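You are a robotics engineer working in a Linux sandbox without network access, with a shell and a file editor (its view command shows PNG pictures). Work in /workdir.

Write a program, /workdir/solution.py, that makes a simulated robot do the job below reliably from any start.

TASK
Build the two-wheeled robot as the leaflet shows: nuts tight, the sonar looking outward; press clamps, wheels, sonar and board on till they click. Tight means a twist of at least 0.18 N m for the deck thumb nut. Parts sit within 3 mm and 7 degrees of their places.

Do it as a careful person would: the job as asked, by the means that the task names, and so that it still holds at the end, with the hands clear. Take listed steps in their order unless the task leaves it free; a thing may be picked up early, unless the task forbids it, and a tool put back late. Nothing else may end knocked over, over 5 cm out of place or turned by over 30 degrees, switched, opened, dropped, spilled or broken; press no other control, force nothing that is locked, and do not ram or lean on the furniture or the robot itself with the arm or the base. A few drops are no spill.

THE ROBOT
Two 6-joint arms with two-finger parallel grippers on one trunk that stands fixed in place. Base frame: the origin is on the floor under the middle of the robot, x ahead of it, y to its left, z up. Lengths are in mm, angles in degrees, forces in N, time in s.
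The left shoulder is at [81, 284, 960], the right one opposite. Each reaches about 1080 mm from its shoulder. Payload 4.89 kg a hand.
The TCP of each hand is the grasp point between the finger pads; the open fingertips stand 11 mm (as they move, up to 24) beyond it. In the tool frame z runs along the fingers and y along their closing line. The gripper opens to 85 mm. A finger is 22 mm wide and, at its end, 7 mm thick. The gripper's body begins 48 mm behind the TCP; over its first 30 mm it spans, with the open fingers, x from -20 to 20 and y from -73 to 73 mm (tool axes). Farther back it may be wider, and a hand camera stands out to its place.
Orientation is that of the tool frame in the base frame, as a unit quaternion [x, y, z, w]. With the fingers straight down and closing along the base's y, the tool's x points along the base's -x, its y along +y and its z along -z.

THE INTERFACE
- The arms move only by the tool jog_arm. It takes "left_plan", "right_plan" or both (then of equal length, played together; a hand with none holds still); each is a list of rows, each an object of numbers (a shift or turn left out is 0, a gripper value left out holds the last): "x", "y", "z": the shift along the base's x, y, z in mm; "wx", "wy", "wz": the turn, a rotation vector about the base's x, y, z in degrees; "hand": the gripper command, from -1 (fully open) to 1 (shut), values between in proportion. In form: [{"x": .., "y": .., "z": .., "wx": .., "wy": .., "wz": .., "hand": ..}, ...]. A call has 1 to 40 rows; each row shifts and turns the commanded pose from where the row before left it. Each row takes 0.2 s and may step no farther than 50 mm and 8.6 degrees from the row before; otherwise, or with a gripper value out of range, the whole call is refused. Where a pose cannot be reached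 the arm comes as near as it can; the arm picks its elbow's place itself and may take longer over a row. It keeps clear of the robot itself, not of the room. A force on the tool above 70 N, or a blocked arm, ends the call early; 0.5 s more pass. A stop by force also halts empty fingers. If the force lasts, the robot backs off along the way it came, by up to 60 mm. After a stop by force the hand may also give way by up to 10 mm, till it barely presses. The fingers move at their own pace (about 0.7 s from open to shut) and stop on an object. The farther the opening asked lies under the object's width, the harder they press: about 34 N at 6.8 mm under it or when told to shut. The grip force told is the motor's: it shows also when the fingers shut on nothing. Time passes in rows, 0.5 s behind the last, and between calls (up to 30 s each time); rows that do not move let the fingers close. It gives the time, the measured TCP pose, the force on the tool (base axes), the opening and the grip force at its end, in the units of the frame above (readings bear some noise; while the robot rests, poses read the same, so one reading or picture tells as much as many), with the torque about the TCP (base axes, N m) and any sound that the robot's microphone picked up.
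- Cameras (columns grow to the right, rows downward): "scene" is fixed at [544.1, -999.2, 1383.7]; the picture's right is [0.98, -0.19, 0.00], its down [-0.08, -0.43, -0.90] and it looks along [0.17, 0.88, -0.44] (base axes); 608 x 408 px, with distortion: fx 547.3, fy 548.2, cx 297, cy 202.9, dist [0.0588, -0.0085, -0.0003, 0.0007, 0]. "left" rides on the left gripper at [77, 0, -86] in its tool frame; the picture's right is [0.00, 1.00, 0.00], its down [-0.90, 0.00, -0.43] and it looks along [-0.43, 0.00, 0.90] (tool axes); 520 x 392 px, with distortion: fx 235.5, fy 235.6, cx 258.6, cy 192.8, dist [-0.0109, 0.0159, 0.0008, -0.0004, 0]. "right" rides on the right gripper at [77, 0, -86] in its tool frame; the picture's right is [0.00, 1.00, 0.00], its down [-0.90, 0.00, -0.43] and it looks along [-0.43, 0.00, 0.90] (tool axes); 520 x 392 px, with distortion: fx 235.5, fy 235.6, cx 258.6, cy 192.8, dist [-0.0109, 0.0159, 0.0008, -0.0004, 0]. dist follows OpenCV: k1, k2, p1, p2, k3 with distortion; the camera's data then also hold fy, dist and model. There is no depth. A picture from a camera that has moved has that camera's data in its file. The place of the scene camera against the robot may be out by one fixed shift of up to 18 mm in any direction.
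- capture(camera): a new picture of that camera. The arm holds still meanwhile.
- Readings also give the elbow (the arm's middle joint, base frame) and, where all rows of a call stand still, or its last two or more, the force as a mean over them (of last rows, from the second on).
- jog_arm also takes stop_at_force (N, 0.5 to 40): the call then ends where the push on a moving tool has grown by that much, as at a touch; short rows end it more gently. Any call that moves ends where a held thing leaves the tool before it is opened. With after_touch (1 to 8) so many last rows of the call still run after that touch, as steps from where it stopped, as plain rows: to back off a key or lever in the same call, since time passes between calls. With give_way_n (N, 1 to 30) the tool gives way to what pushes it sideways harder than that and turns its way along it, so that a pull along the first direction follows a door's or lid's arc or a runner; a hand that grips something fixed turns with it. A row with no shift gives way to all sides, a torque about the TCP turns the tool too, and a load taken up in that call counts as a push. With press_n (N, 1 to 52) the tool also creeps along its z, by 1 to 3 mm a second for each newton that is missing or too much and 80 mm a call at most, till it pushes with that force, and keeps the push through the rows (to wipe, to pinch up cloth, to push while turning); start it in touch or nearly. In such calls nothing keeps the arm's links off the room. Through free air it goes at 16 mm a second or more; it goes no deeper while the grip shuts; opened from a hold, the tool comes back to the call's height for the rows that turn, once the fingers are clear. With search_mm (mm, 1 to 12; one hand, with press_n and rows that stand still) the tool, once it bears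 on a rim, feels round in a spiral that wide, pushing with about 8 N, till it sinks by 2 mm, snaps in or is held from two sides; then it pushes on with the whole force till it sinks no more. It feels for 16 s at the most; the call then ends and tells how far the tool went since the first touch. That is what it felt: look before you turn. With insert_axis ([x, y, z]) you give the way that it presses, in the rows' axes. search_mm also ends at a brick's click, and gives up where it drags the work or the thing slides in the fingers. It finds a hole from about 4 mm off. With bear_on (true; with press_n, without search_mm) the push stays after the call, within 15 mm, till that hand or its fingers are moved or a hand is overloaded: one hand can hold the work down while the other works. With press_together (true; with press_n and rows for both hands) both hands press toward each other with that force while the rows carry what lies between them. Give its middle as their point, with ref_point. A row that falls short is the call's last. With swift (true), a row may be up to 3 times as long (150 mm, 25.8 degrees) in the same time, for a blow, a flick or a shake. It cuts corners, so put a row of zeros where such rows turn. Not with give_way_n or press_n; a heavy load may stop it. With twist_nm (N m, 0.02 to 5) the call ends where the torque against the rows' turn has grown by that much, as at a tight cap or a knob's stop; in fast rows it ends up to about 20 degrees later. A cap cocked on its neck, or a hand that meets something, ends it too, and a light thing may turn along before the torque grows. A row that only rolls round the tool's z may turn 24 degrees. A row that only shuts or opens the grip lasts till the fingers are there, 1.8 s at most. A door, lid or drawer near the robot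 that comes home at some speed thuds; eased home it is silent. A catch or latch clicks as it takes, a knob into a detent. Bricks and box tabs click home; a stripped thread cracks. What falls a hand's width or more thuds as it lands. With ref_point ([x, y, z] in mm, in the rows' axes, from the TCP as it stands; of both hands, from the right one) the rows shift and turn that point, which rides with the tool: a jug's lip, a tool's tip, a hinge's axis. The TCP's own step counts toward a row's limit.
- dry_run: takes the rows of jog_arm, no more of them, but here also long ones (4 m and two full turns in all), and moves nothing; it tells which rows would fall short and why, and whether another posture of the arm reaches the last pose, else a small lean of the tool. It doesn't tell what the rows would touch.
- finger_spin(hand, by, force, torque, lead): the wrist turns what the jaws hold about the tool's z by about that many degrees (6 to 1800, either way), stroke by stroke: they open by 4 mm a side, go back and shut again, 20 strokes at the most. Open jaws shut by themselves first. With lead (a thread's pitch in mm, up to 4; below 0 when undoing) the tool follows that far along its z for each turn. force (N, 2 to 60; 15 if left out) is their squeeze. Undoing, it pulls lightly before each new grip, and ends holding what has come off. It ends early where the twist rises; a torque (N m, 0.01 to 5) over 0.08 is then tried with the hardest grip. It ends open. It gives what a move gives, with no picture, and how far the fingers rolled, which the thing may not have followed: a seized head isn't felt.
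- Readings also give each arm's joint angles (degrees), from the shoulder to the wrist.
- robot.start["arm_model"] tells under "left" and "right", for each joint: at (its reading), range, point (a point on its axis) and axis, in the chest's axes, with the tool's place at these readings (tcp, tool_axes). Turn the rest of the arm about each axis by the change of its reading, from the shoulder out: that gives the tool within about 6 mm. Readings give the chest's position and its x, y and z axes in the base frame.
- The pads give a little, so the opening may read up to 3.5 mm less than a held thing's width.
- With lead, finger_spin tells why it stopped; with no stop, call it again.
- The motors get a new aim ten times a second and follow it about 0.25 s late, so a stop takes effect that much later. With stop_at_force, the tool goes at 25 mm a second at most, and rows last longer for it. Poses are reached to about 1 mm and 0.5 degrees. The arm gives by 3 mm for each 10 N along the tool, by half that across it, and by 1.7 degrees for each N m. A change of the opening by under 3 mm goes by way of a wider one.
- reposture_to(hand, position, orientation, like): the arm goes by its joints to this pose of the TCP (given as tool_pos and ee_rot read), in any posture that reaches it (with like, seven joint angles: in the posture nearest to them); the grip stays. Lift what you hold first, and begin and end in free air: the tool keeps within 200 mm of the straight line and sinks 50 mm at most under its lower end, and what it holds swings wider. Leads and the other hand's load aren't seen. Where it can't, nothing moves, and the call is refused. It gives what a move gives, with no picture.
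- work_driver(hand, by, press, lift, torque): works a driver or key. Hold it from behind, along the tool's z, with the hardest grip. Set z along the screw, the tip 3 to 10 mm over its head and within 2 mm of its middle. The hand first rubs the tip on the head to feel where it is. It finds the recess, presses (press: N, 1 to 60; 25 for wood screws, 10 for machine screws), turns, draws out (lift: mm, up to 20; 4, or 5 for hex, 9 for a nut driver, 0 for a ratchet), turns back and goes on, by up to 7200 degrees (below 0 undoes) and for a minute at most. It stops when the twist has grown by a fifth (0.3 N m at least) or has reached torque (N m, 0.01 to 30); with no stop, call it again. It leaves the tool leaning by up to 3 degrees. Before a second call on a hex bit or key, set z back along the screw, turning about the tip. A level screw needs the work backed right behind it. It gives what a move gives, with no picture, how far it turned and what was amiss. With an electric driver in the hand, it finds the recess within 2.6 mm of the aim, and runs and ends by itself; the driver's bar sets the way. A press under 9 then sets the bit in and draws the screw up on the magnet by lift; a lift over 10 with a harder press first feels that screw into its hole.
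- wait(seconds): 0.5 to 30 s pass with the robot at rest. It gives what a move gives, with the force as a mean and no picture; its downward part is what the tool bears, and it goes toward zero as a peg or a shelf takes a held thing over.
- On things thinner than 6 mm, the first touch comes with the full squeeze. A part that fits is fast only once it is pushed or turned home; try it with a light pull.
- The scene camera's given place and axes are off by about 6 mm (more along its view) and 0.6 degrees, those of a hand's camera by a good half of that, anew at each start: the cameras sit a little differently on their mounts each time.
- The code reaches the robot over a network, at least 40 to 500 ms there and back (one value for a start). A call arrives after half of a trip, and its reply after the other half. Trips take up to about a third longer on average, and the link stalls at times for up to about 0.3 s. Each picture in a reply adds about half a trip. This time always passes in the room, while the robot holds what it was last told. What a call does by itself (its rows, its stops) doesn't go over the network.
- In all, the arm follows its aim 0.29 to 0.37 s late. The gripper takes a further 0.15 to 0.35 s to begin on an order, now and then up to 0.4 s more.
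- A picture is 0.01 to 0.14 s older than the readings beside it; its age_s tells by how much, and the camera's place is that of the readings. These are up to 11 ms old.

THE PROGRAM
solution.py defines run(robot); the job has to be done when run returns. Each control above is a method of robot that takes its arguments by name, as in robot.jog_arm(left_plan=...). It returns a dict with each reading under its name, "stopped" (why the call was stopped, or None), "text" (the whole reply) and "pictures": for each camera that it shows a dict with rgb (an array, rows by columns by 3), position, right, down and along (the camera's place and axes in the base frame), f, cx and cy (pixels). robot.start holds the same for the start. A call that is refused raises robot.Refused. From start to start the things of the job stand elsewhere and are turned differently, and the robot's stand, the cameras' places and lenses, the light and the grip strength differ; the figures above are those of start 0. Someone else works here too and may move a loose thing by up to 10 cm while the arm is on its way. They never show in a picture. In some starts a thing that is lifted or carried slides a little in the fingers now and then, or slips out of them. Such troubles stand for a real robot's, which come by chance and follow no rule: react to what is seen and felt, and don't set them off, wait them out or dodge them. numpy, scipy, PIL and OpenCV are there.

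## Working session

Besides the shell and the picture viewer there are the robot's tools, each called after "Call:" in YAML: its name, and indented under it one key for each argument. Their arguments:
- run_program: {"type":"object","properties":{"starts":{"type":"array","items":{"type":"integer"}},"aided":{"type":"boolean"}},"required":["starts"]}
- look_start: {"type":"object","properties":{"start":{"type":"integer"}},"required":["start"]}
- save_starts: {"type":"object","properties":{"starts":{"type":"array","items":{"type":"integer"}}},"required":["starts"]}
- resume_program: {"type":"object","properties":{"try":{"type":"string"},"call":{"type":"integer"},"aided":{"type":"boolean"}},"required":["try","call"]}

Start 0 reads:
t: 0.0
left_tool_pos: [502.8, 352.2, 1022.9]
left_ee_rot: [0.0, 1.0, 0.0, 0.0]
left_ft_force: [0.8, -0.4, -0.4]
left_wrist_torque: [-0.04, 0.02, -0.01]
left_width: 85.2
left_finger_force: 0.0
left_joint angles: [-8.7, -6.3, 0.0, 113.8, 107.5, 90.0, -8.7]
left_elbow: [14.7, 405.1, 1380.0]
right_tool_pos: [555.5, -75.1, 1020.7]
right_ee_rot: [0.0, 1.0, 0.0, 0.0]
right_ft_force: [0.1, -0.6, 0.4]
right_wrist_torque: [0.02, -0.03, 0.01]
right_width: 85.1
right_finger_force: 0.1
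right_joint angles: [22.0, 15.2, 0.0, 90.7, 105.9, 90.0, 22.0]
right_elbow: [162.4, -371.1, 1369.8]
chest position: [0.1, -0.1, 960.0]
chest axes: [[1.0, 0.0, 0.0], [0.0, 1.0, 0.0], [0.0, 0.0, 1.0]]
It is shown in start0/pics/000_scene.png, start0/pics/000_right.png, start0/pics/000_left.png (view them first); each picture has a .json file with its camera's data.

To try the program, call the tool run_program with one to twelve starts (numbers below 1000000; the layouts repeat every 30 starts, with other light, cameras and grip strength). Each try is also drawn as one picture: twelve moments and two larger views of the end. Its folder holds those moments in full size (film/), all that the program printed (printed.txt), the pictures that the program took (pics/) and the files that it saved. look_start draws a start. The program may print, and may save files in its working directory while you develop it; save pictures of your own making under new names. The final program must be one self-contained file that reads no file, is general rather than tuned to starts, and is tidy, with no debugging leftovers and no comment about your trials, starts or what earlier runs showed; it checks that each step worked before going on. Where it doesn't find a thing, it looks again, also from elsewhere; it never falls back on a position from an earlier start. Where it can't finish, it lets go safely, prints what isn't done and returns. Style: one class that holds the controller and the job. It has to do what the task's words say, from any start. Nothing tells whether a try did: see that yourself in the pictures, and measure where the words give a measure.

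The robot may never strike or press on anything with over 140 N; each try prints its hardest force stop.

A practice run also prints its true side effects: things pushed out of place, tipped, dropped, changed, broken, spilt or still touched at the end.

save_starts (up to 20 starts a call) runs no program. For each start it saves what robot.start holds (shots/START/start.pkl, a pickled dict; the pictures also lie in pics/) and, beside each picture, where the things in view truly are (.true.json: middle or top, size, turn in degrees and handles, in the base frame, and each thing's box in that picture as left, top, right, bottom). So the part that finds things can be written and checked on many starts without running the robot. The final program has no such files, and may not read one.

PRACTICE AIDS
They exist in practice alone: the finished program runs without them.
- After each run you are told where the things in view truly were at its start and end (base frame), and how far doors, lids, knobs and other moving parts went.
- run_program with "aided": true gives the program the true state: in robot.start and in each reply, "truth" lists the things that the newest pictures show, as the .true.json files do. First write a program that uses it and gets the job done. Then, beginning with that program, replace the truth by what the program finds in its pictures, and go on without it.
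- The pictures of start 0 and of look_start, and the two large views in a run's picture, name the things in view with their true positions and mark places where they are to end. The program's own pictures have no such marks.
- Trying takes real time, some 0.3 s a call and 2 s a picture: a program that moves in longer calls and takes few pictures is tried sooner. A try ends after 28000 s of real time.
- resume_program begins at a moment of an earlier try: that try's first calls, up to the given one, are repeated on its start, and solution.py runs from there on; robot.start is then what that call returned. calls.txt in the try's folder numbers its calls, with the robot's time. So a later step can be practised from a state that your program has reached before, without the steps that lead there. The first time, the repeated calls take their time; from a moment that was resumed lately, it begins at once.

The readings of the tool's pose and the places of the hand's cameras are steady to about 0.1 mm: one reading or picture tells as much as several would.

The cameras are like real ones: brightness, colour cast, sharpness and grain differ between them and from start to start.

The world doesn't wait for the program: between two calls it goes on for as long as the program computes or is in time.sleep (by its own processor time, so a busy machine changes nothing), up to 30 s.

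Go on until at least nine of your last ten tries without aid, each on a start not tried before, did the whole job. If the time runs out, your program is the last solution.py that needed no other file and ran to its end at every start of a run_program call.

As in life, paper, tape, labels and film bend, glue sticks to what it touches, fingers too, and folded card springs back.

```bash
cd /workdir; ls -laR . | head -50; cat start0/pics/*.json; nproc; python3 -V
```

```text
.:
total 16
drwxr-xr-x  4 agent agent 4096 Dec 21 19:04 .
drwxr-xr-x 22 root  root  4096 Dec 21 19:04 ..
drwxr-xr-x  2 agent agent 4096 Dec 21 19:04 pics
drwxr-xr-x  3 agent agent 4096 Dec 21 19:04 start0

./pics:
total 8
drwxr-xr-x 2 agent agent 4096 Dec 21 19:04 .
drwxr-xr-x 4 agent agent 4096 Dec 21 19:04 ..

./start0:
total 12
drwxr-xr-x 3 agent agent 4096 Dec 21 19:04 .
drwxr-xr-x 4 agent agent 4096 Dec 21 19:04 ..
drwxr-xr-x 2 agent agent 4096 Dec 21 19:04 pics

./start0/pics:
total 932
drwxr-xr-x 2 agent agent   4096 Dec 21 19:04 .
drwxr-xr-x 3 agent agent   4096 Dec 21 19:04 ..
-rw-r--r-- 1 agent agent    274 Jan  1  1970 000_left.json
-rw-r--r-- 1 agent agent 269832 Jan  1  1970 000_left.png
-rw-r--r-- 1 agent agent    274 Jan  1  1970 000_right.json
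-rw-r--r-- 1 agent agent 278209 Jan  1  1970 000_right.png
-rw-r--r-- 1 agent agent    276 Jan  1  1970 000_scene.json
-rw-r--r-- 1 agent agent 384139 Jan  1  1970 000_scene.png
{"position": [426.0, 351.8, 1108.9], "right": [0.0013, 1.0, -0.0013], "down": [0.9024, -0.0005, 0.4309], "along": [0.4309, -0.0017, -0.9024], "f": 235.5, "cx": 258.6, "cy": 192.8, "fy": 235.6, "dist": [-0.0109, 0.0159, 0.0008, -0.0004, 0], "model": "radial", "age_s": 0.052}{"position": [478.1, -74.8, 1106.3], "right": [0.0018, 1.0, -0.0001], "down": [0.9025, -0.0015, 0.4309], "along": [0.4309, -0.0008, -0.9025], "f": 235.5, "cx": 258.6, "cy": 192.8, "fy": 235.6, "dist": [-0.0109, 0.0159, 0.0008, -0.0004, 0], "model": "radial", "age_s": 0.052}{"position": [544.1, -999.2, 1383.7], "right": [0.9814, -0.1921, 0.0], "down": [-0.0839, -0.4287, -0.8995], "along": [0.1728, 0.8828, -0.4368], "f": 547.3, "cx": 297.0, "cy": 202.9, "fy": 548.2, "dist": [0.0588, -0.0085, -0.0003, 0.0007, 0], "model": "radial", "age_s": 0.082}2
Python 3.13.15
```

View /workdir/start0/pics/000_scene.png

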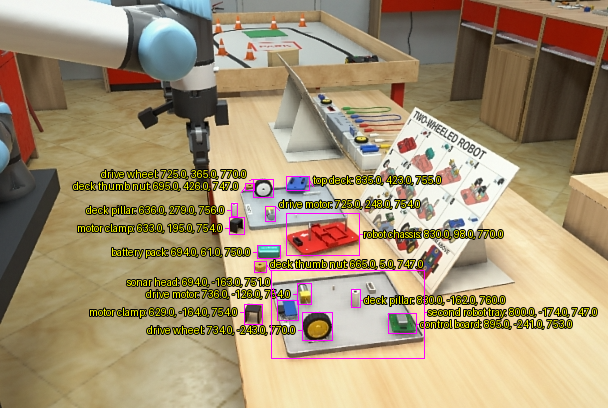

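View /workdir/start0/pics/000_right.png

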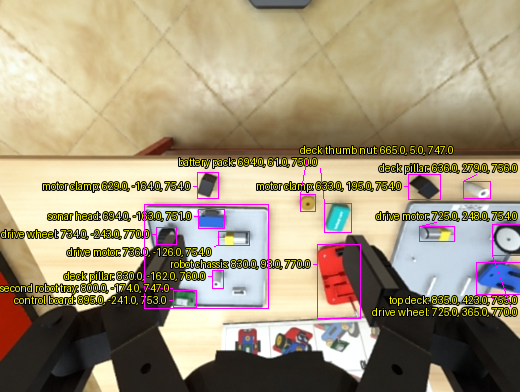

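View /workdir/start0/pics/000_left.png

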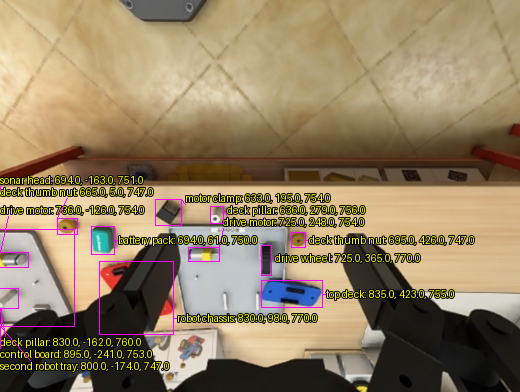

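Call:
save_starts:
  starts: [0,1,2,3,4,5,6,7,8,9,10,11,12,13,14,15,16,17,18,19]

```text
shots/0: start.pkl, pics/000_scene.true.json, pics/000_right.true.json, pics/000_left.true.json
shots/1: start.pkl, pics/000_scene.true.json, pics/000_right.true.json, pics/000_left.true.json
shots/2: start.pkl, pics/000_scene.true.json, pics/000_right.true.json, pics/000_left.true.json
shots/3: start.pkl, pics/000_scene.true.json, pics/000_right.true.json, pics/000_left.true.json
shots/4: start.pkl, pics/000_scene.true.json, pics/000_right.true.json, pics/000_left.true.json
shots/5: start.pkl, pics/000_scene.true.json, pics/000_right.true.json, pics/000_left.true.json
shots/6: start.pkl, pics/000_scene.true.json, pics/000_right.true.json, pics/000_left.true.json
shots/7: start.pkl, pics/000_scene.true.json, pics/000_right.true.json, pics/000_left.true.json
shots/8: start.pkl, pics/000_scene.true.json, pics/000_right.true.json, pics/000_left.true.json
shots/9: start.pkl, pics/000_scene.true.json, pics/000_right.true.json, pics/000_left.true.json
shots/10: start.pkl, pics/000_scene.true.json, pics/000_right.true.json, pics/000_left.true.json
shots/11: start.pkl, pics/000_scene.true.json, pics/000_right.true.json, pics/000_left.true.json
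shots/12: start.pkl, pics/000_scene.true.json, pics/000_right.true.json, pics/000_left.true.json
shots/13: start.pkl, pics/000_scene.true.json, pics/000_right.true.json, pics/000_left.true.json
shots/14: start.pkl, pics/000_scene.true.json, pics/000_right.true.json, pics/000_left.true.json
shots/15: start.pkl, pics/000_scene.true.json, pics/000_right.true.json, pics/000_left.true.json
shots/16: start.pkl, pics/000_scene.true.json, pics/000_right.true.json, pics/000_left.true.json
shots/17: start.pkl, pics/000_scene.true.json, pics/000_right.true.json, pics/000_left.true.json
shots/18: start.pkl, pics/000_scene.true.json, pics/000_right.true.json, pics/000_left.true.json
shots/19: start.pkl, pics/000_scene.true.json, pics/000_right.true.json, pics/000_left.true.json
```

Call:
look_start:
  start: 1

```text
t: 0.0
left_tool_pos: [557.0, 64.3, 1090.6]
left_ee_rot: [0.0, 1.0, 0.0, 0.0]
left_ft_force: [-0.1, -1.6, 0.0]
left_wrist_torque: [-0.02, 0.01, 0.02]
left_width: 85.3
left_finger_force: 0.0
left_joint angles: [22.9, 14.5, 0.0, 81.2, 95.7, 90.0, 22.9]
left_elbow: [151.7, 373.1, 1369.3]
right_tool_pos: [672.8, -381.2, 1015.7]
right_ee_rot: [0.0, 1.0, -0.001, 0.0]
right_ft_force: [0.7, 0.2, 0.3]
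right_wrist_torque: [0.01, -0.01, 0.02]
right_width: 85.1
right_finger_force: 0.1
right_joint angles: [-8.9, 16.8, 0.0, 89.4, 106.2, 90.1, -9.0]
right_elbow: [186.0, -431.5, 1369.9]
chest position: [-0.2, -0.0, 959.9]
chest axes: [[1.0, 0.0, 0.0], [0.0, 1.0, 0.0], [0.0, 0.0, 1.0]]
pictures: runs/002_start1/pics/000_scene.png, runs/002_start1/pics/000_right.png, runs/002_start1/pics/000_left.png
```

```bash
cd /workdir; ls shots/0 shots/0/pics; cat shots/0/pics/000_scene.true.json; echo; python3 -c "
import pickle
d=pickle.load(open('shots/0/start.pkl','rb'))
for k,v in d.items():
    if k=='pictures':
        for c,p in v.items(): print(c,{a:(b if a!='rgb' else b.shape) for a,b in p.items()})
    else: print(k,':',v)
"
```

```text
shots/0:
pics
start.pkl

shots/0/pics:
000_left.json
000_left.png
000_left.true.json
000_right.json
000_right.png
000_right.true.json
000_scene.json
000_scene.png
000_scene.true.json
{"time_s": 0.0, "things": [{"name": "robot chassis", "centre": [830.0, 98.0, 770.0], "size": [98.0, 158.0, 60.0], "yaw": -74.0, "tilt": 0, "foot_top_z": [740.0, 800.0], "box": [286, 213, 359, 255]}, {"name": "drive motor", "centre": [725.0, 248.0, 754.0], "size": [20.0, 20.0, 57.0], "yaw": -92.0, "tilt": 90, "foot_top_z": [744.0, 764.0], "box": [265, 206, 275, 221]}, {"name": "deck pillar", "centre": [636.0, 279.0, 756.0], "size": [16.0, 16.0, 32.0], "yaw": -103.0, "tilt": 0, "foot_top_z": [740.0, 772.0], "box": [231, 203, 237, 216]}, {"name": "drive motor", "centre": [736.0, -126.0, 754.0], "size": [20.0, 20.0, 57.0], "yaw": -89.0, "tilt": 90, "foot_top_z": [744.0, 764.0], "box": [297, 283, 311, 304]}, {"name": "deck pillar", "centre": [830.0, -162.0, 760.0], "size": [16.0, 16.0, 32.0], "yaw": -138.0, "tilt": 0, "foot_top_z": [744.0, 776.0], "box": [351, 289, 360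, 307]}, {"name": "battery pack", "centre": [694.0, 61.0, 750.0], "size": [50.0, 30.0, 20.0], "yaw": 169.0, "tilt": 0, "foot_top_z": [740.0, 760.0], "box": [257, 245, 280, 258]}, {"name": "top deck", "centre": [835.0, 423.0, 755.0], "size": [54.0, 128.0, 12.0], "yaw": 161.0, "tilt": 8, "foot_top_z": [739.0, 770.0], "box": [286, 176, 309, 190]}, {"name": "motor clamp", "centre": [633.0, 195.0, 754.0], "size": [22.0, 28.0, 29.0], "yaw": 140.0, "tilt": 0, "foot_top_z": [740.0, 769.0], "box": [229, 217, 244, 234]}, {"name": "motor clamp", "centre": [629.0, -164.0, 754.0], "size": [22.0, 28.0, 29.0], "yaw": -113.0, "tilt": 0, "foot_top_z": [740.0, 769.0], "box": [244, 304, 262, 324]}, {"name": "drive wheel", "centre": [725.0, 365.0, 770.0], "size": [52.0, 52.0, 16.0], "yaw": 71.0, "tilt": 90, "foot_top_z": [744.0, 796.0], "box": [253, 179, 273, 197]}, {"name": "drive wheel", "centre": [734.0, -243.0, 770.0], "size": [52.0, 52.0, 16.0], "yaw": 68.0, "tilt": 90, "foot_top_z": [744.0, 796.0], "box": [302, 312, 332, 340]}, {"name": "deck thumb nut", "centre": [695.0, 426.0, 747.0], "size": [26.0, 26.0, 14.0], "yaw": -143.0, "tilt": 0, "foot_top_z": [740.0, 754.0], "box": [245, 183, 254, 190]}, {"name": "deck thumb nut", "centre": [665.0, 5.0, 747.0], "size": [26.0, 26.0, 14.0], "yaw": 107.0, "tilt": 0, "foot_top_z": [740.0, 754.0], "box": [254, 261, 266, 272]}, {"name": "control board", "centre": [895.0, -241.0, 753.0], "size": [42.0, 50.0, 19.0], "yaw": -10.0, "tilt": 0, "foot_top_z": [744.0, 763.0], "box": [388, 313, 416, 333]}, {"name": "sonar head", "centre": [694.0, -163.0, 751.0], "size": [46.0, 14.0, 35.0], "yaw": 87.0, "tilt": 90, "foot_top_z": [744.0, 758.0], "box": [277, 300, 298, 320]}, {"name": "second robot tray", "centre": [800.0, -174.0, 747.0], "size": [220.0, 250.0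, 14.0], "yaw": -91.0, "tilt": 0, "foot_top_z": [740.0, 754.0], "box": [271, 270, 424, 358]}]}
stopped : None
text : t: 0.0
left_tool_pos: [502.8, 352.2, 1022.9]
left_ee_rot: [0.0, 1.0, 0.0, 0.0]
left_ft_force: [0.8, -0.4, -0.4]
left_wrist_torque: [-0.04, 0.02, -0.01]
left_width: 85.2
left_finger_force: 0.0
left_joint angles: [-8.7, -6.3, 0.0, 113.8, 107.5, 90.0, -8.7]
left_elbow: [14.7, 405.1, 1380.0]
right_tool_pos: [555.5, -75.1, 1020.7]
right_ee_rot: [0.0, 1.0, 0.0, 0.0]
right_ft_force: [0.1, -0.6, 0.4]
right_wrist_torque: [0.02, -0.03, 0.01]
right_width: 85.1
right_finger_force: 0.1
right_joint angles: [22.0, 15.2, 0.0, 90.7, 105.9, 90.0, 22.0]
right_elbow: [162.4, -371.1, 1369.8]
chest position: [0.1, -0.1, 960.0]
chest axes: [[1.0, 0.0, 0.0], [0.0, 1.0, 0.0], [0.0, 0.0, 1.0]]
t : 0.0
left_tool_pos : [502.8, 352.2, 1022.9]
left_ee_rot : [0.0, 1.0, 0.0, 0.0]
left_ft_force : [0.8, -0.4, -0.4]
left_wrist_torque : [-0.04, 0.02, -0.01]
left_width : 85.2
left_finger_force : 0.0
left_joint angles : [-8.7, -6.3, 0.0, 113.8, 107.5, 90.0, -8.7]
left_elbow : [14.7, 405.1, 1380.0]
right_tool_pos : [555.5, -75.1, 1020.7]
right_ee_rot : [0.0, 1.0, 0.0, 0.0]
right_ft_force : [0.1, -0.6, 0.4]
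right_wrist_torque : [0.02, -0.03, 0.01]
right_width : 85.1
right_finger_force : 0.1
right_joint angles : [22.0, 15.2, 0.0, 90.7, 105.9, 90.0, 22.0]
right_elbow : [162.4, -371.1, 1369.8]
chest position : [0.1, -0.1, 960.0]
chest axes : [[1.0, 0.0, 0.0], [0.0, 1.0, 0.0], [0.0, 0.0, 1.0]]
scene {'position': array([ 544.1, -999.2, 1383.7]), 'right': array([ 0.9814, -0.1921,  0.    ]), 'down': array([-0.0839, -0.4287, -0.8995]), 'along': array([ 0.1728,  0.8828, -0.4368]), 'f': 547.3, 'cx': 297.0, 'cy': 202.9, 'fy': 548.2, 'dist': array([ 0.0588, -0.0085, -0.0003,  0.0007,  0.    ]), 'model': 'radial', 'age_s': 0.082, 'rgb': (408, 608, 3)}
right {'position': array([ 478.1,  -74.8, 1106.3]), 'right': array([ 1.8e-03,  1.0e+00, -1.0e-04]), 'down': array([ 0.9025, -0.0015,  0.4309]), 'along': array([ 4.309e-01, -8.000e-04, -9.025e-01]), 'f': 235.5, 'cx': 258.6, 'cy': 192.8, 'fy': 235.6, 'dist': array([-0.0109,  0.0159,  0.0008, -0.0004,  0.    ]), 'model': 'radial', 'age_s': 0.052, 'rgb': (392, 520, 3)}
left {'position': array([ 426. ,  351.8, 1108.9]), 'right': array([ 0.0013,  1.    , -0.0013]), 'down': array([ 9.024e-01, -5.000e-04,  4.309e-01]), 'along': array([ 0.4309, -0.0017, -0.9024]), 'f': 235.5, 'cx': 258.6, 'cy': 192.8, 'fy': 235.6, 'dist': array([-0.0109,  0.0159,  0.0008, -0.0004,  0.    ]), 'model': 'radial', 'age_s': 0.052, 'rgb': (392, 520, 3)}
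arm_model : {'left': {'at': [-8.68, -6.28, 0.0, 113.76, 107.48, 90.0, -8.67], 'range': [[-170.0, 170.0], [-95.0, 112.0], [0.0, 0.0], [2.0, 164.0], [-66.0, 273.0], [-170.0, 170.0], [-175.0, 175.0]], 'point': [[60.0, 420.0, 0.0], [80.8, 283.6, 0.0], [80.8, 283.6, 0.0], [15.1, 406.1, 422.4], [384.7, 462.5, 304.7], [403.9, 336.9, 304.7], [502.7, 352.0, 204.7]], 'axis': [[0.0, 0.0, -1.0], [-0.1508, 0.9886, 0.0], [0.0, 0.0, 0.0], [-0.1508, 0.9886, 0.0], [0.1508, -0.9886, 0.0], [0.9886, 0.1508, 0.0001], [-0.0001, 0.0, 1.0]], 'slides': [False, False, False, False, False, False, False], 'tcp': [502.8, 352.0, 62.7], 'tool_axes': [[-1.0, 0.0, -0.0001], [0.0, 1.0, 0.0], [0.0001, 0.0, -1.0]]}, 'right': {'at': [22.0, 15.2, 0.0, 90.71, 105.94, 89.97, 22.01], 'range': [[-170.0, 170.0], [-95.0, 112.0], [0.0, 0.0], [2.0, 164.0], [-66.0, 273.0], [-170.0, 170.0], [-175.0, 175.0]], 'point': [[60.0, -420.0, 0.0], [8.3, -292.0, 0.0], [8.3, -292.0, 0.0], [160.7, -371.8, 410.1], [510.2, -230.6, 302.7], [462.6, -112.8, 302.7], [555.4, -75.3, 202.7]], 'axis': [[0.0, 0.0, 1.0], [-0.3746, 0.9272, 0.0], [0.0, 0.0, 0.0], [-0.3746, 0.9272, 0.0], [0.3746, -0.9272, 0.0], [-0.9272, -0.3746, -0.0005], [0.0003, 0.0006, -1.0]], 'slides': [False, False, False, False, False, False, False], 'tcp': [555.4, -75.2, 60.7], 'tool_axes': [[-1.0, 0.0002, -0.0003], [0.0002, 1.0, 0.0006], [0.0003, 0.0006, -1.0]]}}
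```

View /workdir/runs/002_start1/pics/000_scene.png

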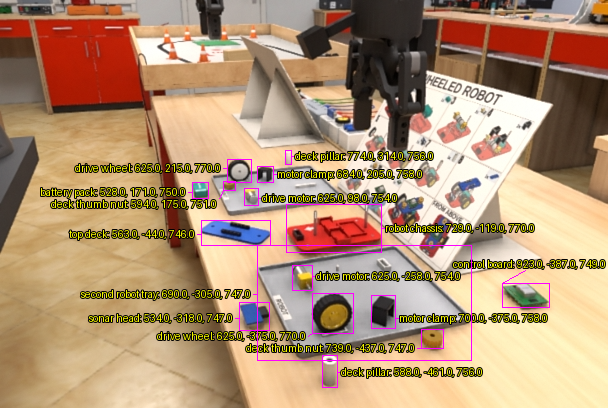

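Call:
save_starts:
  starts: [20,21,22,23,24,25,26,27,28,29]

```text
shots/20: start.pkl, pics/000_scene.true.json, pics/000_right.true.json, pics/000_left.true.json
shots/21: start.pkl, pics/000_scene.true.json, pics/000_right.true.json, pics/000_left.true.json
shots/22: start.pkl, pics/000_scene.true.json, pics/000_right.true.json, pics/000_left.true.json
shots/23: start.pkl, pics/000_scene.true.json, pics/000_right.true.json, pics/000_left.true.json
shots/24: start.pkl, pics/000_scene.true.json, pics/000_right.true.json, pics/000_left.true.json
shots/25: start.pkl, pics/000_scene.true.json, pics/000_right.true.json, pics/000_left.true.json
shots/26: start.pkl, pics/000_scene.true.json, pics/000_right.true.json, pics/000_left.true.json
shots/27: start.pkl, pics/000_scene.true.json, pics/000_right.true.json, pics/000_left.true.json
shots/28: start.pkl, pics/000_scene.true.json, pics/000_right.true.json, pics/000_left.true.json
shots/29: start.pkl, pics/000_scene.true.json, pics/000_right.true.json, pics/000_left.true.json
```

```bash
cd /workdir; mkdir -p dev; cat > dev/tab.py <<'E'
import json,pickle,sys
for s in range(30):
    d=pickle.load(open(f'shots/{s}/start.pkl','rb'))
    th={}
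    for c in ('scene','left','right'):
        for t in json.load(open(f'shots/{s}/pics/000_{c}.true.json'))['things']:
            th[(t['name'],tuple(t['centre']))]=t
    print('==',s,d['left_tool_pos'],d['right_tool_pos'],d['chest position'],d['pictures']['scene']['position'])
    print('  '+'; '.join(f"{t['name'].split()[-1]} {int(t['centre'][0])},{int(t['centre'][1])},{int(t['centre'][2])} y{int(t['yaw'])} t{t['tilt']}" for k,t in sorted(th.items())))
E
python3 dev/tab.py
```

```text
== 0 [502.8, 352.2, 1022.9] [555.5, -75.1, 1020.7] [0.1, -0.1, 960.0] [ 544.1 -999.2 1383.7]
  pack 694,61,750 y169 t0; board 895,-241,753 y-10 t0; pillar 636,279,756 y-103 t0; pillar 830,-162,760 y-138 t0; nut 665,5,747 y107 t0; nut 695,426,747 y-143 t0; motor 725,248,754 y-92 t90; motor 736,-126,754 y-89 t90; wheel 725,365,770 y71 t90; wheel 734,-243,770 y68 t90; clamp 629,-164,754 y-113 t0; clamp 633,195,754 y140 t0; chassis 830,98,770 y-74 t0; tray 800,-174,747 y-91 t0; head 694,-163,751 y87 t90; deck 835,423,755 y161 t8
== 1 [557.0, 64.3, 1090.6] [672.8, -381.2, 1015.7] [-0.2, -0.0, 959.9] [ 406.2 -902.7 1163.7]
  pack 528,171,750 y88 t0; board 923,-387,749 y-6 t0; pillar 588,-461,756 y126 t0; pillar 774,314,756 y65 t0; nut 594,175,751 y90 t0; nut 739,-437,747 y-155 t0; motor 625,-258,754 y-87 t90; motor 625,98,754 y-96 t90; wheel 625,-375,770 y69 t90; wheel 625,215,770 y72 t90; clamp 684,205,758 y-134 t0; clamp 700,-375,758 y130 t0; chassis 729,-119,770 y-90 t0; tray 690,-305,747 y-90 t0; head 534,-318,747 y-90 t90; deck 563,-44,746 y48 t0
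== 2 [531.1, 315.5, 1074.7] [536.0, -163.6, 1052.1] [-0.1, -0.0, 960.2] [  267.1 -1096.6  1097.2]
  pack 664,165,754 y25 t0; board 707,-273,753 y-111 t0; pillar 530,379,756 y125 t0; pillar 817,-275,756 y-105 t0; nut 496,23,747 y8 t0; nut 553,80,747 y73 t0; motor 556,-169,754 y-90 t90; motor 575,198,754 y-90 t90; wheel 551,-285,770 y67 t90; wheel 575,315,770 y69 t90; clamp 633,-170,758 y109 t0; clamp 740,188,758 y85 t0; chassis 678,25,770 y-80 t0; tray 619,-218,747 y-92 t0; head 694,-73,747 y2 t90; deck 824,268,752 y79 t5
== 3 [538.5, 381.1, 1024.6] [600.3, -229.7, 1056.6] [0.2, -0.1, 959.9] [ 346.8  827.9 1052.4]
  pack 821,156,750 y-21 t0; board 819,-362,749 y116 t0; pillar 697,-304,756 y51 t0; pillar 1003,339,756 y54 t0; nut 822,-83,751 y83 t0; nut 898,123,747 y91 t0; motor 725,-108,754 y-88 t90; motor 725,248,754 y-91 t90; wheel 725,-225,770 y69 t90; wheel 725,365,770 y70 t90; clamp 631,-35,754 y143 t0; clamp 735,456,754 y120 t0; chassis 739,58,770 y-87 t0; tray 790,-155,747 y-90 t0; head 917,-291,747 y-148 t90; deck 860,315,758 y0 t0
== 4 [632.1, 265.8, 1069.0] [703.0, -282.0, 1000.2] [-0.2, -0.1, 960.0] [ 373.9  792.2 1068.1]
  pack 580,16,750 y-179 t0; board 656,-465,749 y-8 t0; pillar 500,-229,756 y109 t0; pillar 682,269,756 y-57 t0; nut 519,-15,747 y131 t0; nut 646,344,747 y-166 t0; motor 575,-258,754 y-87 t90; motor 575,99,754 y-91 t90; wheel 575,-375,770 y69 t90; wheel 575,215,770 y70 t90; clamp 484,221,754 y77 t0; clamp 639,-166,754 y131 t0; chassis 683,-76,770 y-90 t0; tray 640,-305,747 y-90 t0; head 642,-369,751 y112 t90; deck 692,54,758 y76 t4
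== 5 [519.9, 209.6, 1086.2] [647.2, -206.6, 1029.2] [-0.1, -0.1, 960.0] [  76.8 1080.5 1147. ]
  pack 740,-41,750 y141 t0; board 780,-345,751 y-44 t4; pillar 932,-223,760 y-67 t0; pillar 978,220,756 y-179 t0; nut 706,364,747 y-54 t0; nut 817,-226,751 y175 t0; motor 775,-158,754 y-87 t90; motor 775,198,754 y-93 t90; wheel 775,-275,770 y69 t90; wheel 775,315,770 y71 t90; clamp 888,-320,756 y14 t9; clamp 976,36,754 y11 t0; chassis 870,20,770 y-90 t0; tray 840,-205,747 y-90 t0; head 706,-391,747 y-77 t90; deck 821,420,746 y-42 t0
== 6 [542.9, 140.4, 1027.3] [607.1, -396.6, 1002.1] [-0.1, 0.0, 960.1] [  72.3 -740.4 1167. ]
  pack 675,117,754 y85 t0; board 814,-321,753 y12 t3; pillar 541,-432,756 y82 t0; pillar 697,186,760 y-112 t0; nut 529,64,747 y-144 t0; nut 632,-480,747 y-172 t0; motor 625,-258,754 y-88 t90; motor 625,98,754 y-93 t90; wheel 625,-375,770 y69 t90; wheel 625,215,770 y71 t90; clamp 547,-73,754 y-4 t0; clamp 810,-142,754 y-105 t0; chassis 664,-83,770 y90 t0; tray 690,-305,747 y-90 t0; head 568,-242,755 y-120 t84; deck 720,293,753 y6 t6
== 7 [640.7, 318.8, 1058.0] [666.6, -169.0, 1019.2] [0.0, 0.1, 959.8] [ 148.8 -772.4 1080.6]
  pack 707,217,754 y57 t0; board 755,-273,753 y-17 t0; pillar 619,23,756 y122 t0; pillar 682,-46,756 y37 t0; nut 549,32,747 y-118 t0; nut 564,104,747 y-141 t0; motor 615,-158,754 y-86 t90; motor 619,215,754 y-92 t90; wheel 618,-275,770 y70 t90; wheel 624,332,770 y67 t90; clamp 574,173,758 y3 t0; clamp 726,-354,754 y139 t0; chassis 748,45,770 y-95 t0; tray 681,-203,747 y-89 t0; head 595,-378,747 y-162 t90; deck 819,320,756 y8 t16
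== 8 [698.4, 396.3, 1047.3] [625.3, -148.1, 1075.1] [-0.1, -0.0, 959.9] [ 112.8  794.1 1216.9]
  pack 707,101,750 y-34 t0; board 687,-74,753 y104 t0; pillar 495,156,756 y-115 t0; pillar 545,-68,760 y123 t0; nut 488,-134,747 y46 t0; nut 493,387,747 y53 t0; motor 593,-111,754 y-87 t90; motor 594,277,754 y-88 t90; wheel 590,393,770 y72 t90; wheel 593,-227,770 y68 t90; tray 657,325,747 y-88 t0; clamp 592,-317,754 y47 t0; clamp 741,248,758 y-85 t0; chassis 547,43,770 y69 t0; head 766,7,747 y-101 t90; deck 743,386,758 y107 t1
== 9 [585.1, 218.0, 996.5] [630.6, -353.1, 1038.7] [0.1, -0.2, 960.0] [ 185.6 -779.  1236.2]
  pack 932,155,750 y-171 t0; board 817,-504,749 y58 t0; pillar 579,-64,756 y100 t0; pillar 652,-140,756 y-2 t0; nut 654,305,747 y-57 t0; nut 776,-345,751 y61 t0; motor 675,-258,754 y-89 t90; motor 675,98,754 y-93 t90; wheel 675,-375,770 y69 t90; wheel 675,215,770 y71 t90; tray 740,145,747 y-90 t0; clamp 679,-189,756 y3 t9; clamp 718,179,758 y-174 t0; chassis 812,-72,770 y158 t0; head 848,-294,751 y-65 t90; deck 754,281,754 y-176 t7
== 10 [519.9, 298.7, 1027.6] [548.1, -116.6, 1092.4] [0.1, -0.1, 959.9] [ 201.7 -642.7 1162. ]
  pack 785,382,750 y-13 t0; board 712,52,749 y153 t0; pillar 688,-259,756 y44 t0; pillar 828,443,756 y-33 t0; nut 692,360,747 y106 t0; nut 734,-46,747 y76 t0; motor 775,198,754 y-91 t90; motor 786,-155,754 y-88 t90; wheel 775,315,770 y70 t90; wheel 785,-271,770 y69 t90; tray 840,245,747 y-90 t0; clamp 703,128,754 y10 t0; clamp 885,-337,754 y-122 t0; chassis 879,18,770 y90 t0; head 827,-398,747 y37 t90; deck 929,303,758 y-15 t1
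== 11 [500.4, 252.7, 1077.2] [585.5, -170.7, 1038.1] [0.2, 0.1, 959.9] [ 240.4 -669.6 1172. ]
  pack 752,166,754 y-104 t0; board 799,-259,753 y154 t0; pillar 625,-193,756 y14 t0; pillar 670,261,760 y64 t0; nut 651,-117,751 y91 t0; nut 944,303,747 y-26 t0; motor 663,197,754 y-90 t90; motor 693,-140,754 y-83 t90; wheel 662,313,770 y72 t90; wheel 695,-256,770 y69 t90; clamp 605,429,754 y32 t0; clamp 782,-354,754 y143 t0; chassis 831,32,770 y-6 t0; tray 759,-185,747 y-89 t0; head 695,-5,747 y115 t90; deck 777,339,756 y-56 t6
== 12 [541.6, 298.9, 1014.9] [654.5, -274.8, 1078.5] [-0.0, -0.0, 959.9] [ 359.5 -774.8 1062. ]
  pack 634,235,750 y22 t0; board 826,-324,752 y84 t10; pillar 653,312,756 y-132 t0; pillar 734,-398,756 y116 t0; nut 707,403,747 y-56 t0; nut 968,-272,747 y172 t0; motor 725,-159,754 y-87 t90; motor 725,198,754 y-90 t90; wheel 725,-275,770 y69 t90; wheel 725,315,770 y70 t90; clamp 671,86,754 y168 t0; clamp 684,-3,754 y13 t0; chassis 842,20,770 y-64 t0; tray 790,-205,747 y-90 t0; head 640,-202,747 y-141 t90; deck 905,298,757 y72 t2
== 13 [683.3, 192.3, 1013.4] [500.7, -318.6, 1022.3] [-0.0, 0.0, 960.1] [  71.7 -684.4 1173.5]
  pack 876,131,754 y7 t0; board 907,-441,753 y-169 t7; pillar 686,-44,756 y-32 t0; pillar 765,-454,760 y-179 t0; nut 632,-206,747 y62 t0; nut 775,-50,747 y85 t0; motor 725,-308,754 y-88 t90; motor 725,48,754 y-91 t90; wheel 725,-425,770 y69 t90; wheel 725,165,770 y70 t90; tray 790,95,747 y-90 t0; clamp 683,-310,758 y-16 t0; clamp 779,1,758 y83 t0; chassis 812,-133,770 y-93 t0; head 887,-226,747 y179 t90; deck 634,190,751 y-13 t12
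== 14 [642.8, 335.3, 1073.1] [631.9, -227.7, 1065.9] [-0.1, -0.1, 959.9] [ 546.8  826.7 1158.1]
  pack 630,222,750 y68 t0; board 836,-399,749 y139 t0; pillar 634,-85,756 y13 t0; pillar 724,-25,756 y104 t0; nut 632,8,747 y-176 t0; nut 827,-111,751 y111 t0; motor 725,-158,754 y-88 t90; motor 725,198,754 y-92 t90; wheel 725,-275,770 y69 t90; wheel 725,315,770 y71 t90; clamp 636,160,754 y-159 t0; clamp 677,-53,754 y27 t0; chassis 838,58,770 y-89 t0; tray 790,-205,747 y-90 t0; head 737,-88,749 y177 t99; deck 815,277,755 y21 t7
== 15 [599.9, 176.7, 1075.0] [572.5, -288.9, 1062.9] [0.1, -0.1, 960.1] [ 125.5  489.4 1252.6]
  pack 651,-14,750 y-6 t0; board 638,-138,749 y135 t0; pillar 715,-316,760 y-170 t0; pillar 922,-141,756 y-49 t0; nut 762,22,747 y-90 t0; nut 799,-227,751 y165 t0; motor 725,98,754 y-95 t90; motor 744,-262,754 y-87 t90; wheel 725,215,770 y71 t90; wheel 743,-379,770 y68 t90; tray 790,145,747 y-90 t0; clamp 648,-66,754 y-54 t0; clamp 761,315,754 y5 t0; chassis 806,-108,770 y79 t0; head 635,-235,747 y-69 t90; deck 647,123,754 y19 t11
== 16 [634.6, 456.2, 1027.1] [548.9, -113.4, 1007.5] [0.1, -0.1, 959.9] [ -26.9 1020.7 1355.8]
  pack 630,76,750 y80 t0; board 584,1,749 y92 t0; pillar 697,-172,760 y27 t0; pillar 833,300,760 y-129 t0; nut 580,-202,747 y-100 t0; nut 645,318,751 y-122 t0; motor 675,-108,754 y-87 t90; motor 687,250,754 y-92 t90; wheel 675,-225,770 y69 t90; wheel 685,367,770 y72 t90; clamp 591,313,754 y-160 t0; clamp 866,-195,756 y-83 t9; chassis 768,65,770 y-130 t0; tray 740,-155,747 y-90 t0; head 755,-64,751 y179 t90; deck 873,394,757 y60 t0
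== 17 [550.0, 108.8, 1018.9] [542.4, -278.8, 1091.3] [0.0, 0.2, 960.0] [ 147.7 -882.5 1095.9]
  pack 581,-124,750 y15 t0; board 618,-475,753 y103 t2; pillar 561,-178,756 y-118 t0; pillar 669,73,760 y-156 t0; nut 552,95,747 y-18 t0; nut 611,-403,751 y-165 t0; motor 617,-323,754 y-72 t90; motor 637,59,754 y-86 t90; wheel 628,175,770 y75 t90; wheel 641,-437,770 y80 t90; tray 698,110,747 y-85 t0; clamp 771,-196,751 y-147 t90; clamp 818,-40,754 y79 t0; chassis 720,-130,770 y-90 t0; head 738,-350,751 y-155 t90; deck 795,190,758 y-91 t1
== 18 [646.2, 240.5, 1081.7] [658.4, -302.1, 1045.8] [0.1, -0.2, 960.0] [ 358.4 1108.1 1190.5]
  pack 645,-25,750 y127 t0; board 763,-235,755 y178 t6; pillar 578,-59,756 y128 t0; pillar 778,105,760 y-141 t0; nut 734,151,751 y-11 t0; nut 770,-441,747 y-76 t0; motor 675,98,754 y-90 t90; motor 693,-258,754 y-87 t90; wheel 675,215,770 y70 t90; wheel 694,-374,770 y69 t90; clamp 645,-88,754 y-100 t0; clamp 762,11,754 y101 t0; chassis 800,-79,770 y-96 t0; tray 758,-303,747 y-89 t0; head 591,-386,747 y-113 t90; deck 841,248,757 y162 t1
== 19 [607.6, 375.7, 990.8] [550.0, -108.1, 1016.0] [0.0, -0.1, 960.0] [ 359.7 -758.8 1147.5]
  pack 816,382,750 y-157 t0; board 777,-92,752 y96 t9; pillar 754,265,760 y-107 t0; pillar 975,-51,756 y23 t0; nut 688,24,747 y86 t0; nut 729,396,747 y166 t0; motor 775,-158,754 y-87 t90; motor 775,198,754 y-92 t90; wheel 775,-275,770 y68 t90; wheel 775,315,770 y70 t90; tray 840,245,747 y-90 t0; clamp 707,-24,754 y-67 t0; clamp 793,-337,754 y-13 t0; chassis 842,55,770 y-85 t0; head 723,-399,747 y54 t90; deck 884,259,754 y98 t9
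== 20 [656.7, 182.0, 1059.2] [651.9, -234.6, 1031.6] [0.1, -0.1, 960.0] [ 177.2  617.2 1271.7]
  pack 860,386,750 y-148 t0; board 670,-42,749 y160 t0; pillar 706,333,756 y141 t0; pillar 889,49,756 y70 t0; nut 629,-345,747 y-58 t0; nut 650,113,747 y-110 t0; motor 725,148,754 y-91 t90; motor 731,-205,754 y-87 t90; wheel 725,265,770 y70 t90; wheel 732,-322,770 y69 t90; clamp 780,60,754 y-111 t0; clamp 816,-145,756 y12 t9; chassis 826,-54,770 y-84 t0; tray 796,-251,747 y-89 t0; head 819,-270,751 y-180 t90; deck 883,243,758 y-147 t1
== 21 [587.5, 217.3, 1049.0] [702.3, -278.3, 1033.7] [0.2, -0.1, 959.9] [ 352.5  732.7 1119.1]
  pack 839,69,750 y-1 t0; board 958,-296,749 y91 t0; pillar 654,245,756 y-127 t0; pillar 745,54,756 y161 t0; nut 663,-381,747 y160 t0; nut 738,356,747 y137 t0; motor 725,-208,754 y-87 t90; motor 725,149,754 y-91 t90; wheel 725,-325,770 y69 t90; wheel 725,265,770 y70 t90; clamp 638,46,754 y81 t0; clamp 891,-72,754 y115 t0; chassis 765,-28,770 y-88 t0; tray 790,-255,747 y-90 t0; head 637,-70,747 y154 t90; deck 878,262,758 y-64 t1
== 22 [690.0, 350.8, 995.4] [709.9, -328.0, 1004.9] [0.1, -0.1, 959.9] [  11.9  921.6 1187.3]
  pack 684,213,750 y-45 t0; board 967,-341,752 y160 t8; pillar 717,-91,756 y20 t0; pillar 954,-222,760 y42 t0; nut 787,57,747 y-143 t0; nut 846,-216,751 y-89 t0; motor 775,-208,754 y-88 t90; motor 775,148,754 y-90 t90; wheel 775,-325,770 y69 t90; wheel 775,265,770 y70 t90; clamp 749,-282,758 y-80 t0; clamp 947,118,758 y93 t0; chassis 865,-58,770 y104 t0; tray 840,-255,747 y-90 t0; head 689,-14,747 y-134 t90; deck 947,303,757 y-63 t0
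== 23 [576.9, 292.1, 1066.3] [517.1, -216.4, 1045.2] [0.0, -0.1, 960.0] [ 459.7  813.2 1164.3]
  pack 823,423,750 y118 t0; board 723,-67,749 y-81 t0; pillar 736,-164,760 y-128 t0; pillar 979,54,756 y113 t0; nut 825,-339,747 y90 t0; nut 880,157,751 y79 t0; motor 775,-158,754 y-87 t90; motor 775,198,754 y-89 t90; wheel 775,-275,770 y69 t90; wheel 775,315,770 y69 t90; tray 840,245,747 y-90 t0; clamp 770,107,754 y-105 t0; clamp 1070,-266,754 y67 t0; chassis 863,7,770 y-100 t0; head 740,41,747 y98 t90; deck 976,315,755 y-127 t9
== 24 [556.8, 294.6, 1054.8] [646.4, -242.4, 1018.8] [0.1, 0.0, 959.9] [-119.1  816.8 1326.6]
  pack 881,-33,750 y-161 t0; board 854,-100,753 y-88 t2; pillar 630,20,756 y116 t0; pillar 698,28,756 y-30 t0; nut 752,274,751 y-118 t0; nut 898,-170,751 y157 t0; motor 725,-158,754 y-91 t90; motor 725,198,754 y-92 t90; wheel 725,-275,770 y70 t90; wheel 725,315,770 y70 t90; clamp 766,156,758 y-46 t0; clamp 776,-16,754 y175 t0; chassis 822,71,770 y89 t0; tray 790,-205,747 y-90 t0; head 676,88,747 y-145 t90; deck 900,338,757 y-175 t1
== 25 [637.8, 232.2, 1061.7] [696.2, -327.7, 992.0] [0.1, -0.2, 959.9] [ 461.5  778.5 1232.1]
  pack 650,-6,750 y104 t0; board 694,-105,749 y89 t0; pillar 625,-213,756 y-177 t0; pillar 696,19,756 y-72 t0; nut 771,120,751 y29 t0; nut 830,-293,751 y-83 t0; motor 725,148,754 y-91 t90; motor 728,-215,754 y-87 t90; wheel 725,265,770 y70 t90; wheel 730,-332,770 y70 t90; clamp 629,-277,754 y152 t0; clamp 655,328,754 y61 t0; chassis 834,-58,770 y-72 t0; tray 794,-261,747 y-89 t0; head 662,-382,749 y-47 t97; deck 920,293,756 y116 t9
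== 26 [526.0, 193.7, 1079.2] [537.0, -295.9, 1078.9] [0.1, -0.2, 960.1] [ 106.8  567.9 1121.5]
  pack 819,163,754 y1 t0; board 626,-63,749 y-124 t0; pillar 623,2,756 y-152 t0; pillar 651,165,760 y141 t0; nut 600,-270,747 y-109 t0; nut 684,67,747 y-84 t0; motor 675,-209,754 y-87 t90; motor 684,193,754 y-90 t90; wheel 675,-325,770 y69 t90; wheel 683,309,770 y69 t90; clamp 786,44,754 y127 t0; clamp 878,-265,754 y0 t0; chassis 762,-51,770 y-84 t0; tray 740,-255,747 y-90 t0; head 662,-386,747 y80 t90; deck 803,232,757 y-82 t13
== 27 [608.9, 263.6, 1023.2] [636.6, -194.5, 1003.2] [-0.1, 0.1, 959.9] [ 335.1  794.2 1227.5]
  pack 754,249,754 y-164 t0; board 860,-254,753 y-8 t3; pillar 633,-229,760 y-42 t0; pillar 664,67,756 y53 t0; nut 595,261,747 y-106 t0; nut 671,-17,747 y-67 t0; motor 675,-208,754 y-88 t90; motor 687,163,754 y-91 t90; wheel 675,-325,770 y69 t90; wheel 684,280,770 y72 t90; clamp 742,140,758 y14 t0; clamp 780,-357,756 y2 t9; chassis 823,-8,770 y8 t0; tray 740,-255,747 y-90 t0; head 712,-471,747 y-69 t90; deck 680,389,746 y9 t0
== 28 [571.2, 241.3, 1087.3] [685.8, -361.9, 1009.0] [0.0, 0.0, 960.0] [  79.7 -734.9 1246.4]
  pack 535,216,750 y-105 t0; board 629,-505,749 y-129 t0; pillar 557,-144,756 y7 t0; pillar 647,-147,756 y5 t0; nut 586,83,751 y130 t0; nut 912,-354,747 y82 t0; motor 617,-273,754 y-75 t90; motor 630,91,754 y-94 t90; wheel 629,208,770 y71 t90; wheel 641,-387,770 y81 t90; clamp 567,138,756 y118 t9; clamp 764,-151,754 y127 t0; chassis 741,-40,770 y-90 t0; tray 690,-305,747 y-78 t0; head 557,-405,747 y-11 t90; deck 772,204,758 y-178 t1
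== 29 [632.8, 317.0, 1093.7] [602.5, -212.0, 1045.4] [-0.0, -0.0, 960.1] [  53.5 -609.5 1176.7]
  pack 725,214,754 y-39 t0; board 662,-377,752 y-101 t7; pillar 584,136,760 y79 t0; pillar 793,60,756 y170 t0; nut 525,159,747 y115 t0; nut 530,-244,747 y87 t0; motor 625,148,754 y-91 t90; motor 631,-214,754 y-87 t90; wheel 625,265,770 y70 t90; wheel 630,-331,770 y68 t90; clamp 688,-318,758 y-4 t0; clamp 864,203,754 y-168 t0; chassis 660,-32,770 y146 t0; tray 695,-261,747 y-90 t0; head 878,-338,747 y39 t90; deck 742,327,754 y160 t7
```

```bash
cd /workdir; cat > dev/mont.py <<'E'
import sys,cv2,numpy as np
# usage: mont.py out cols scale files...
out,cols,sc=sys.argv[1],int(sys.argv[2]),float(sys.argv[3])
ims=[]
for f in sys.argv[4:]:
    crop=None
    if '@' in f:
        f,c=f.split('@'); crop=[int(v) for v in c.split(',')]
    im=cv2.imread(f)
    if crop: im=im[crop[1]:crop[3],crop[0]:crop[2]]
    im=cv2.resize(im,None,fx=sc,fy=sc,interpolation=cv2.INTER_CUBIC if sc>1 else cv2.INTER_AREA)
    cv2.putText(im,f[-28:],(3,12),0,0.4,(255,0,255),1)
    ims.append(im)
h=max(i.shape[0] for i in ims);w=max(i.shape[1] for i in ims)
rows=(len(ims)+cols-1)//cols
M=np.zeros((rows*h,cols*w,3),np.uint8)
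for k,i in enumerate(ims):
    M[k//cols*h:k//cols*h+i.shape[0],k%cols*w:k%cols*w+i.shape[1]]=i
cv2.imwrite(out,M)
E
python3 dev/mont.py /tmp/m.png 3 1 shots/{1,2,3,4,5,8,9,15,17}/pics/000_scene.png
```

```text
(no output)
```

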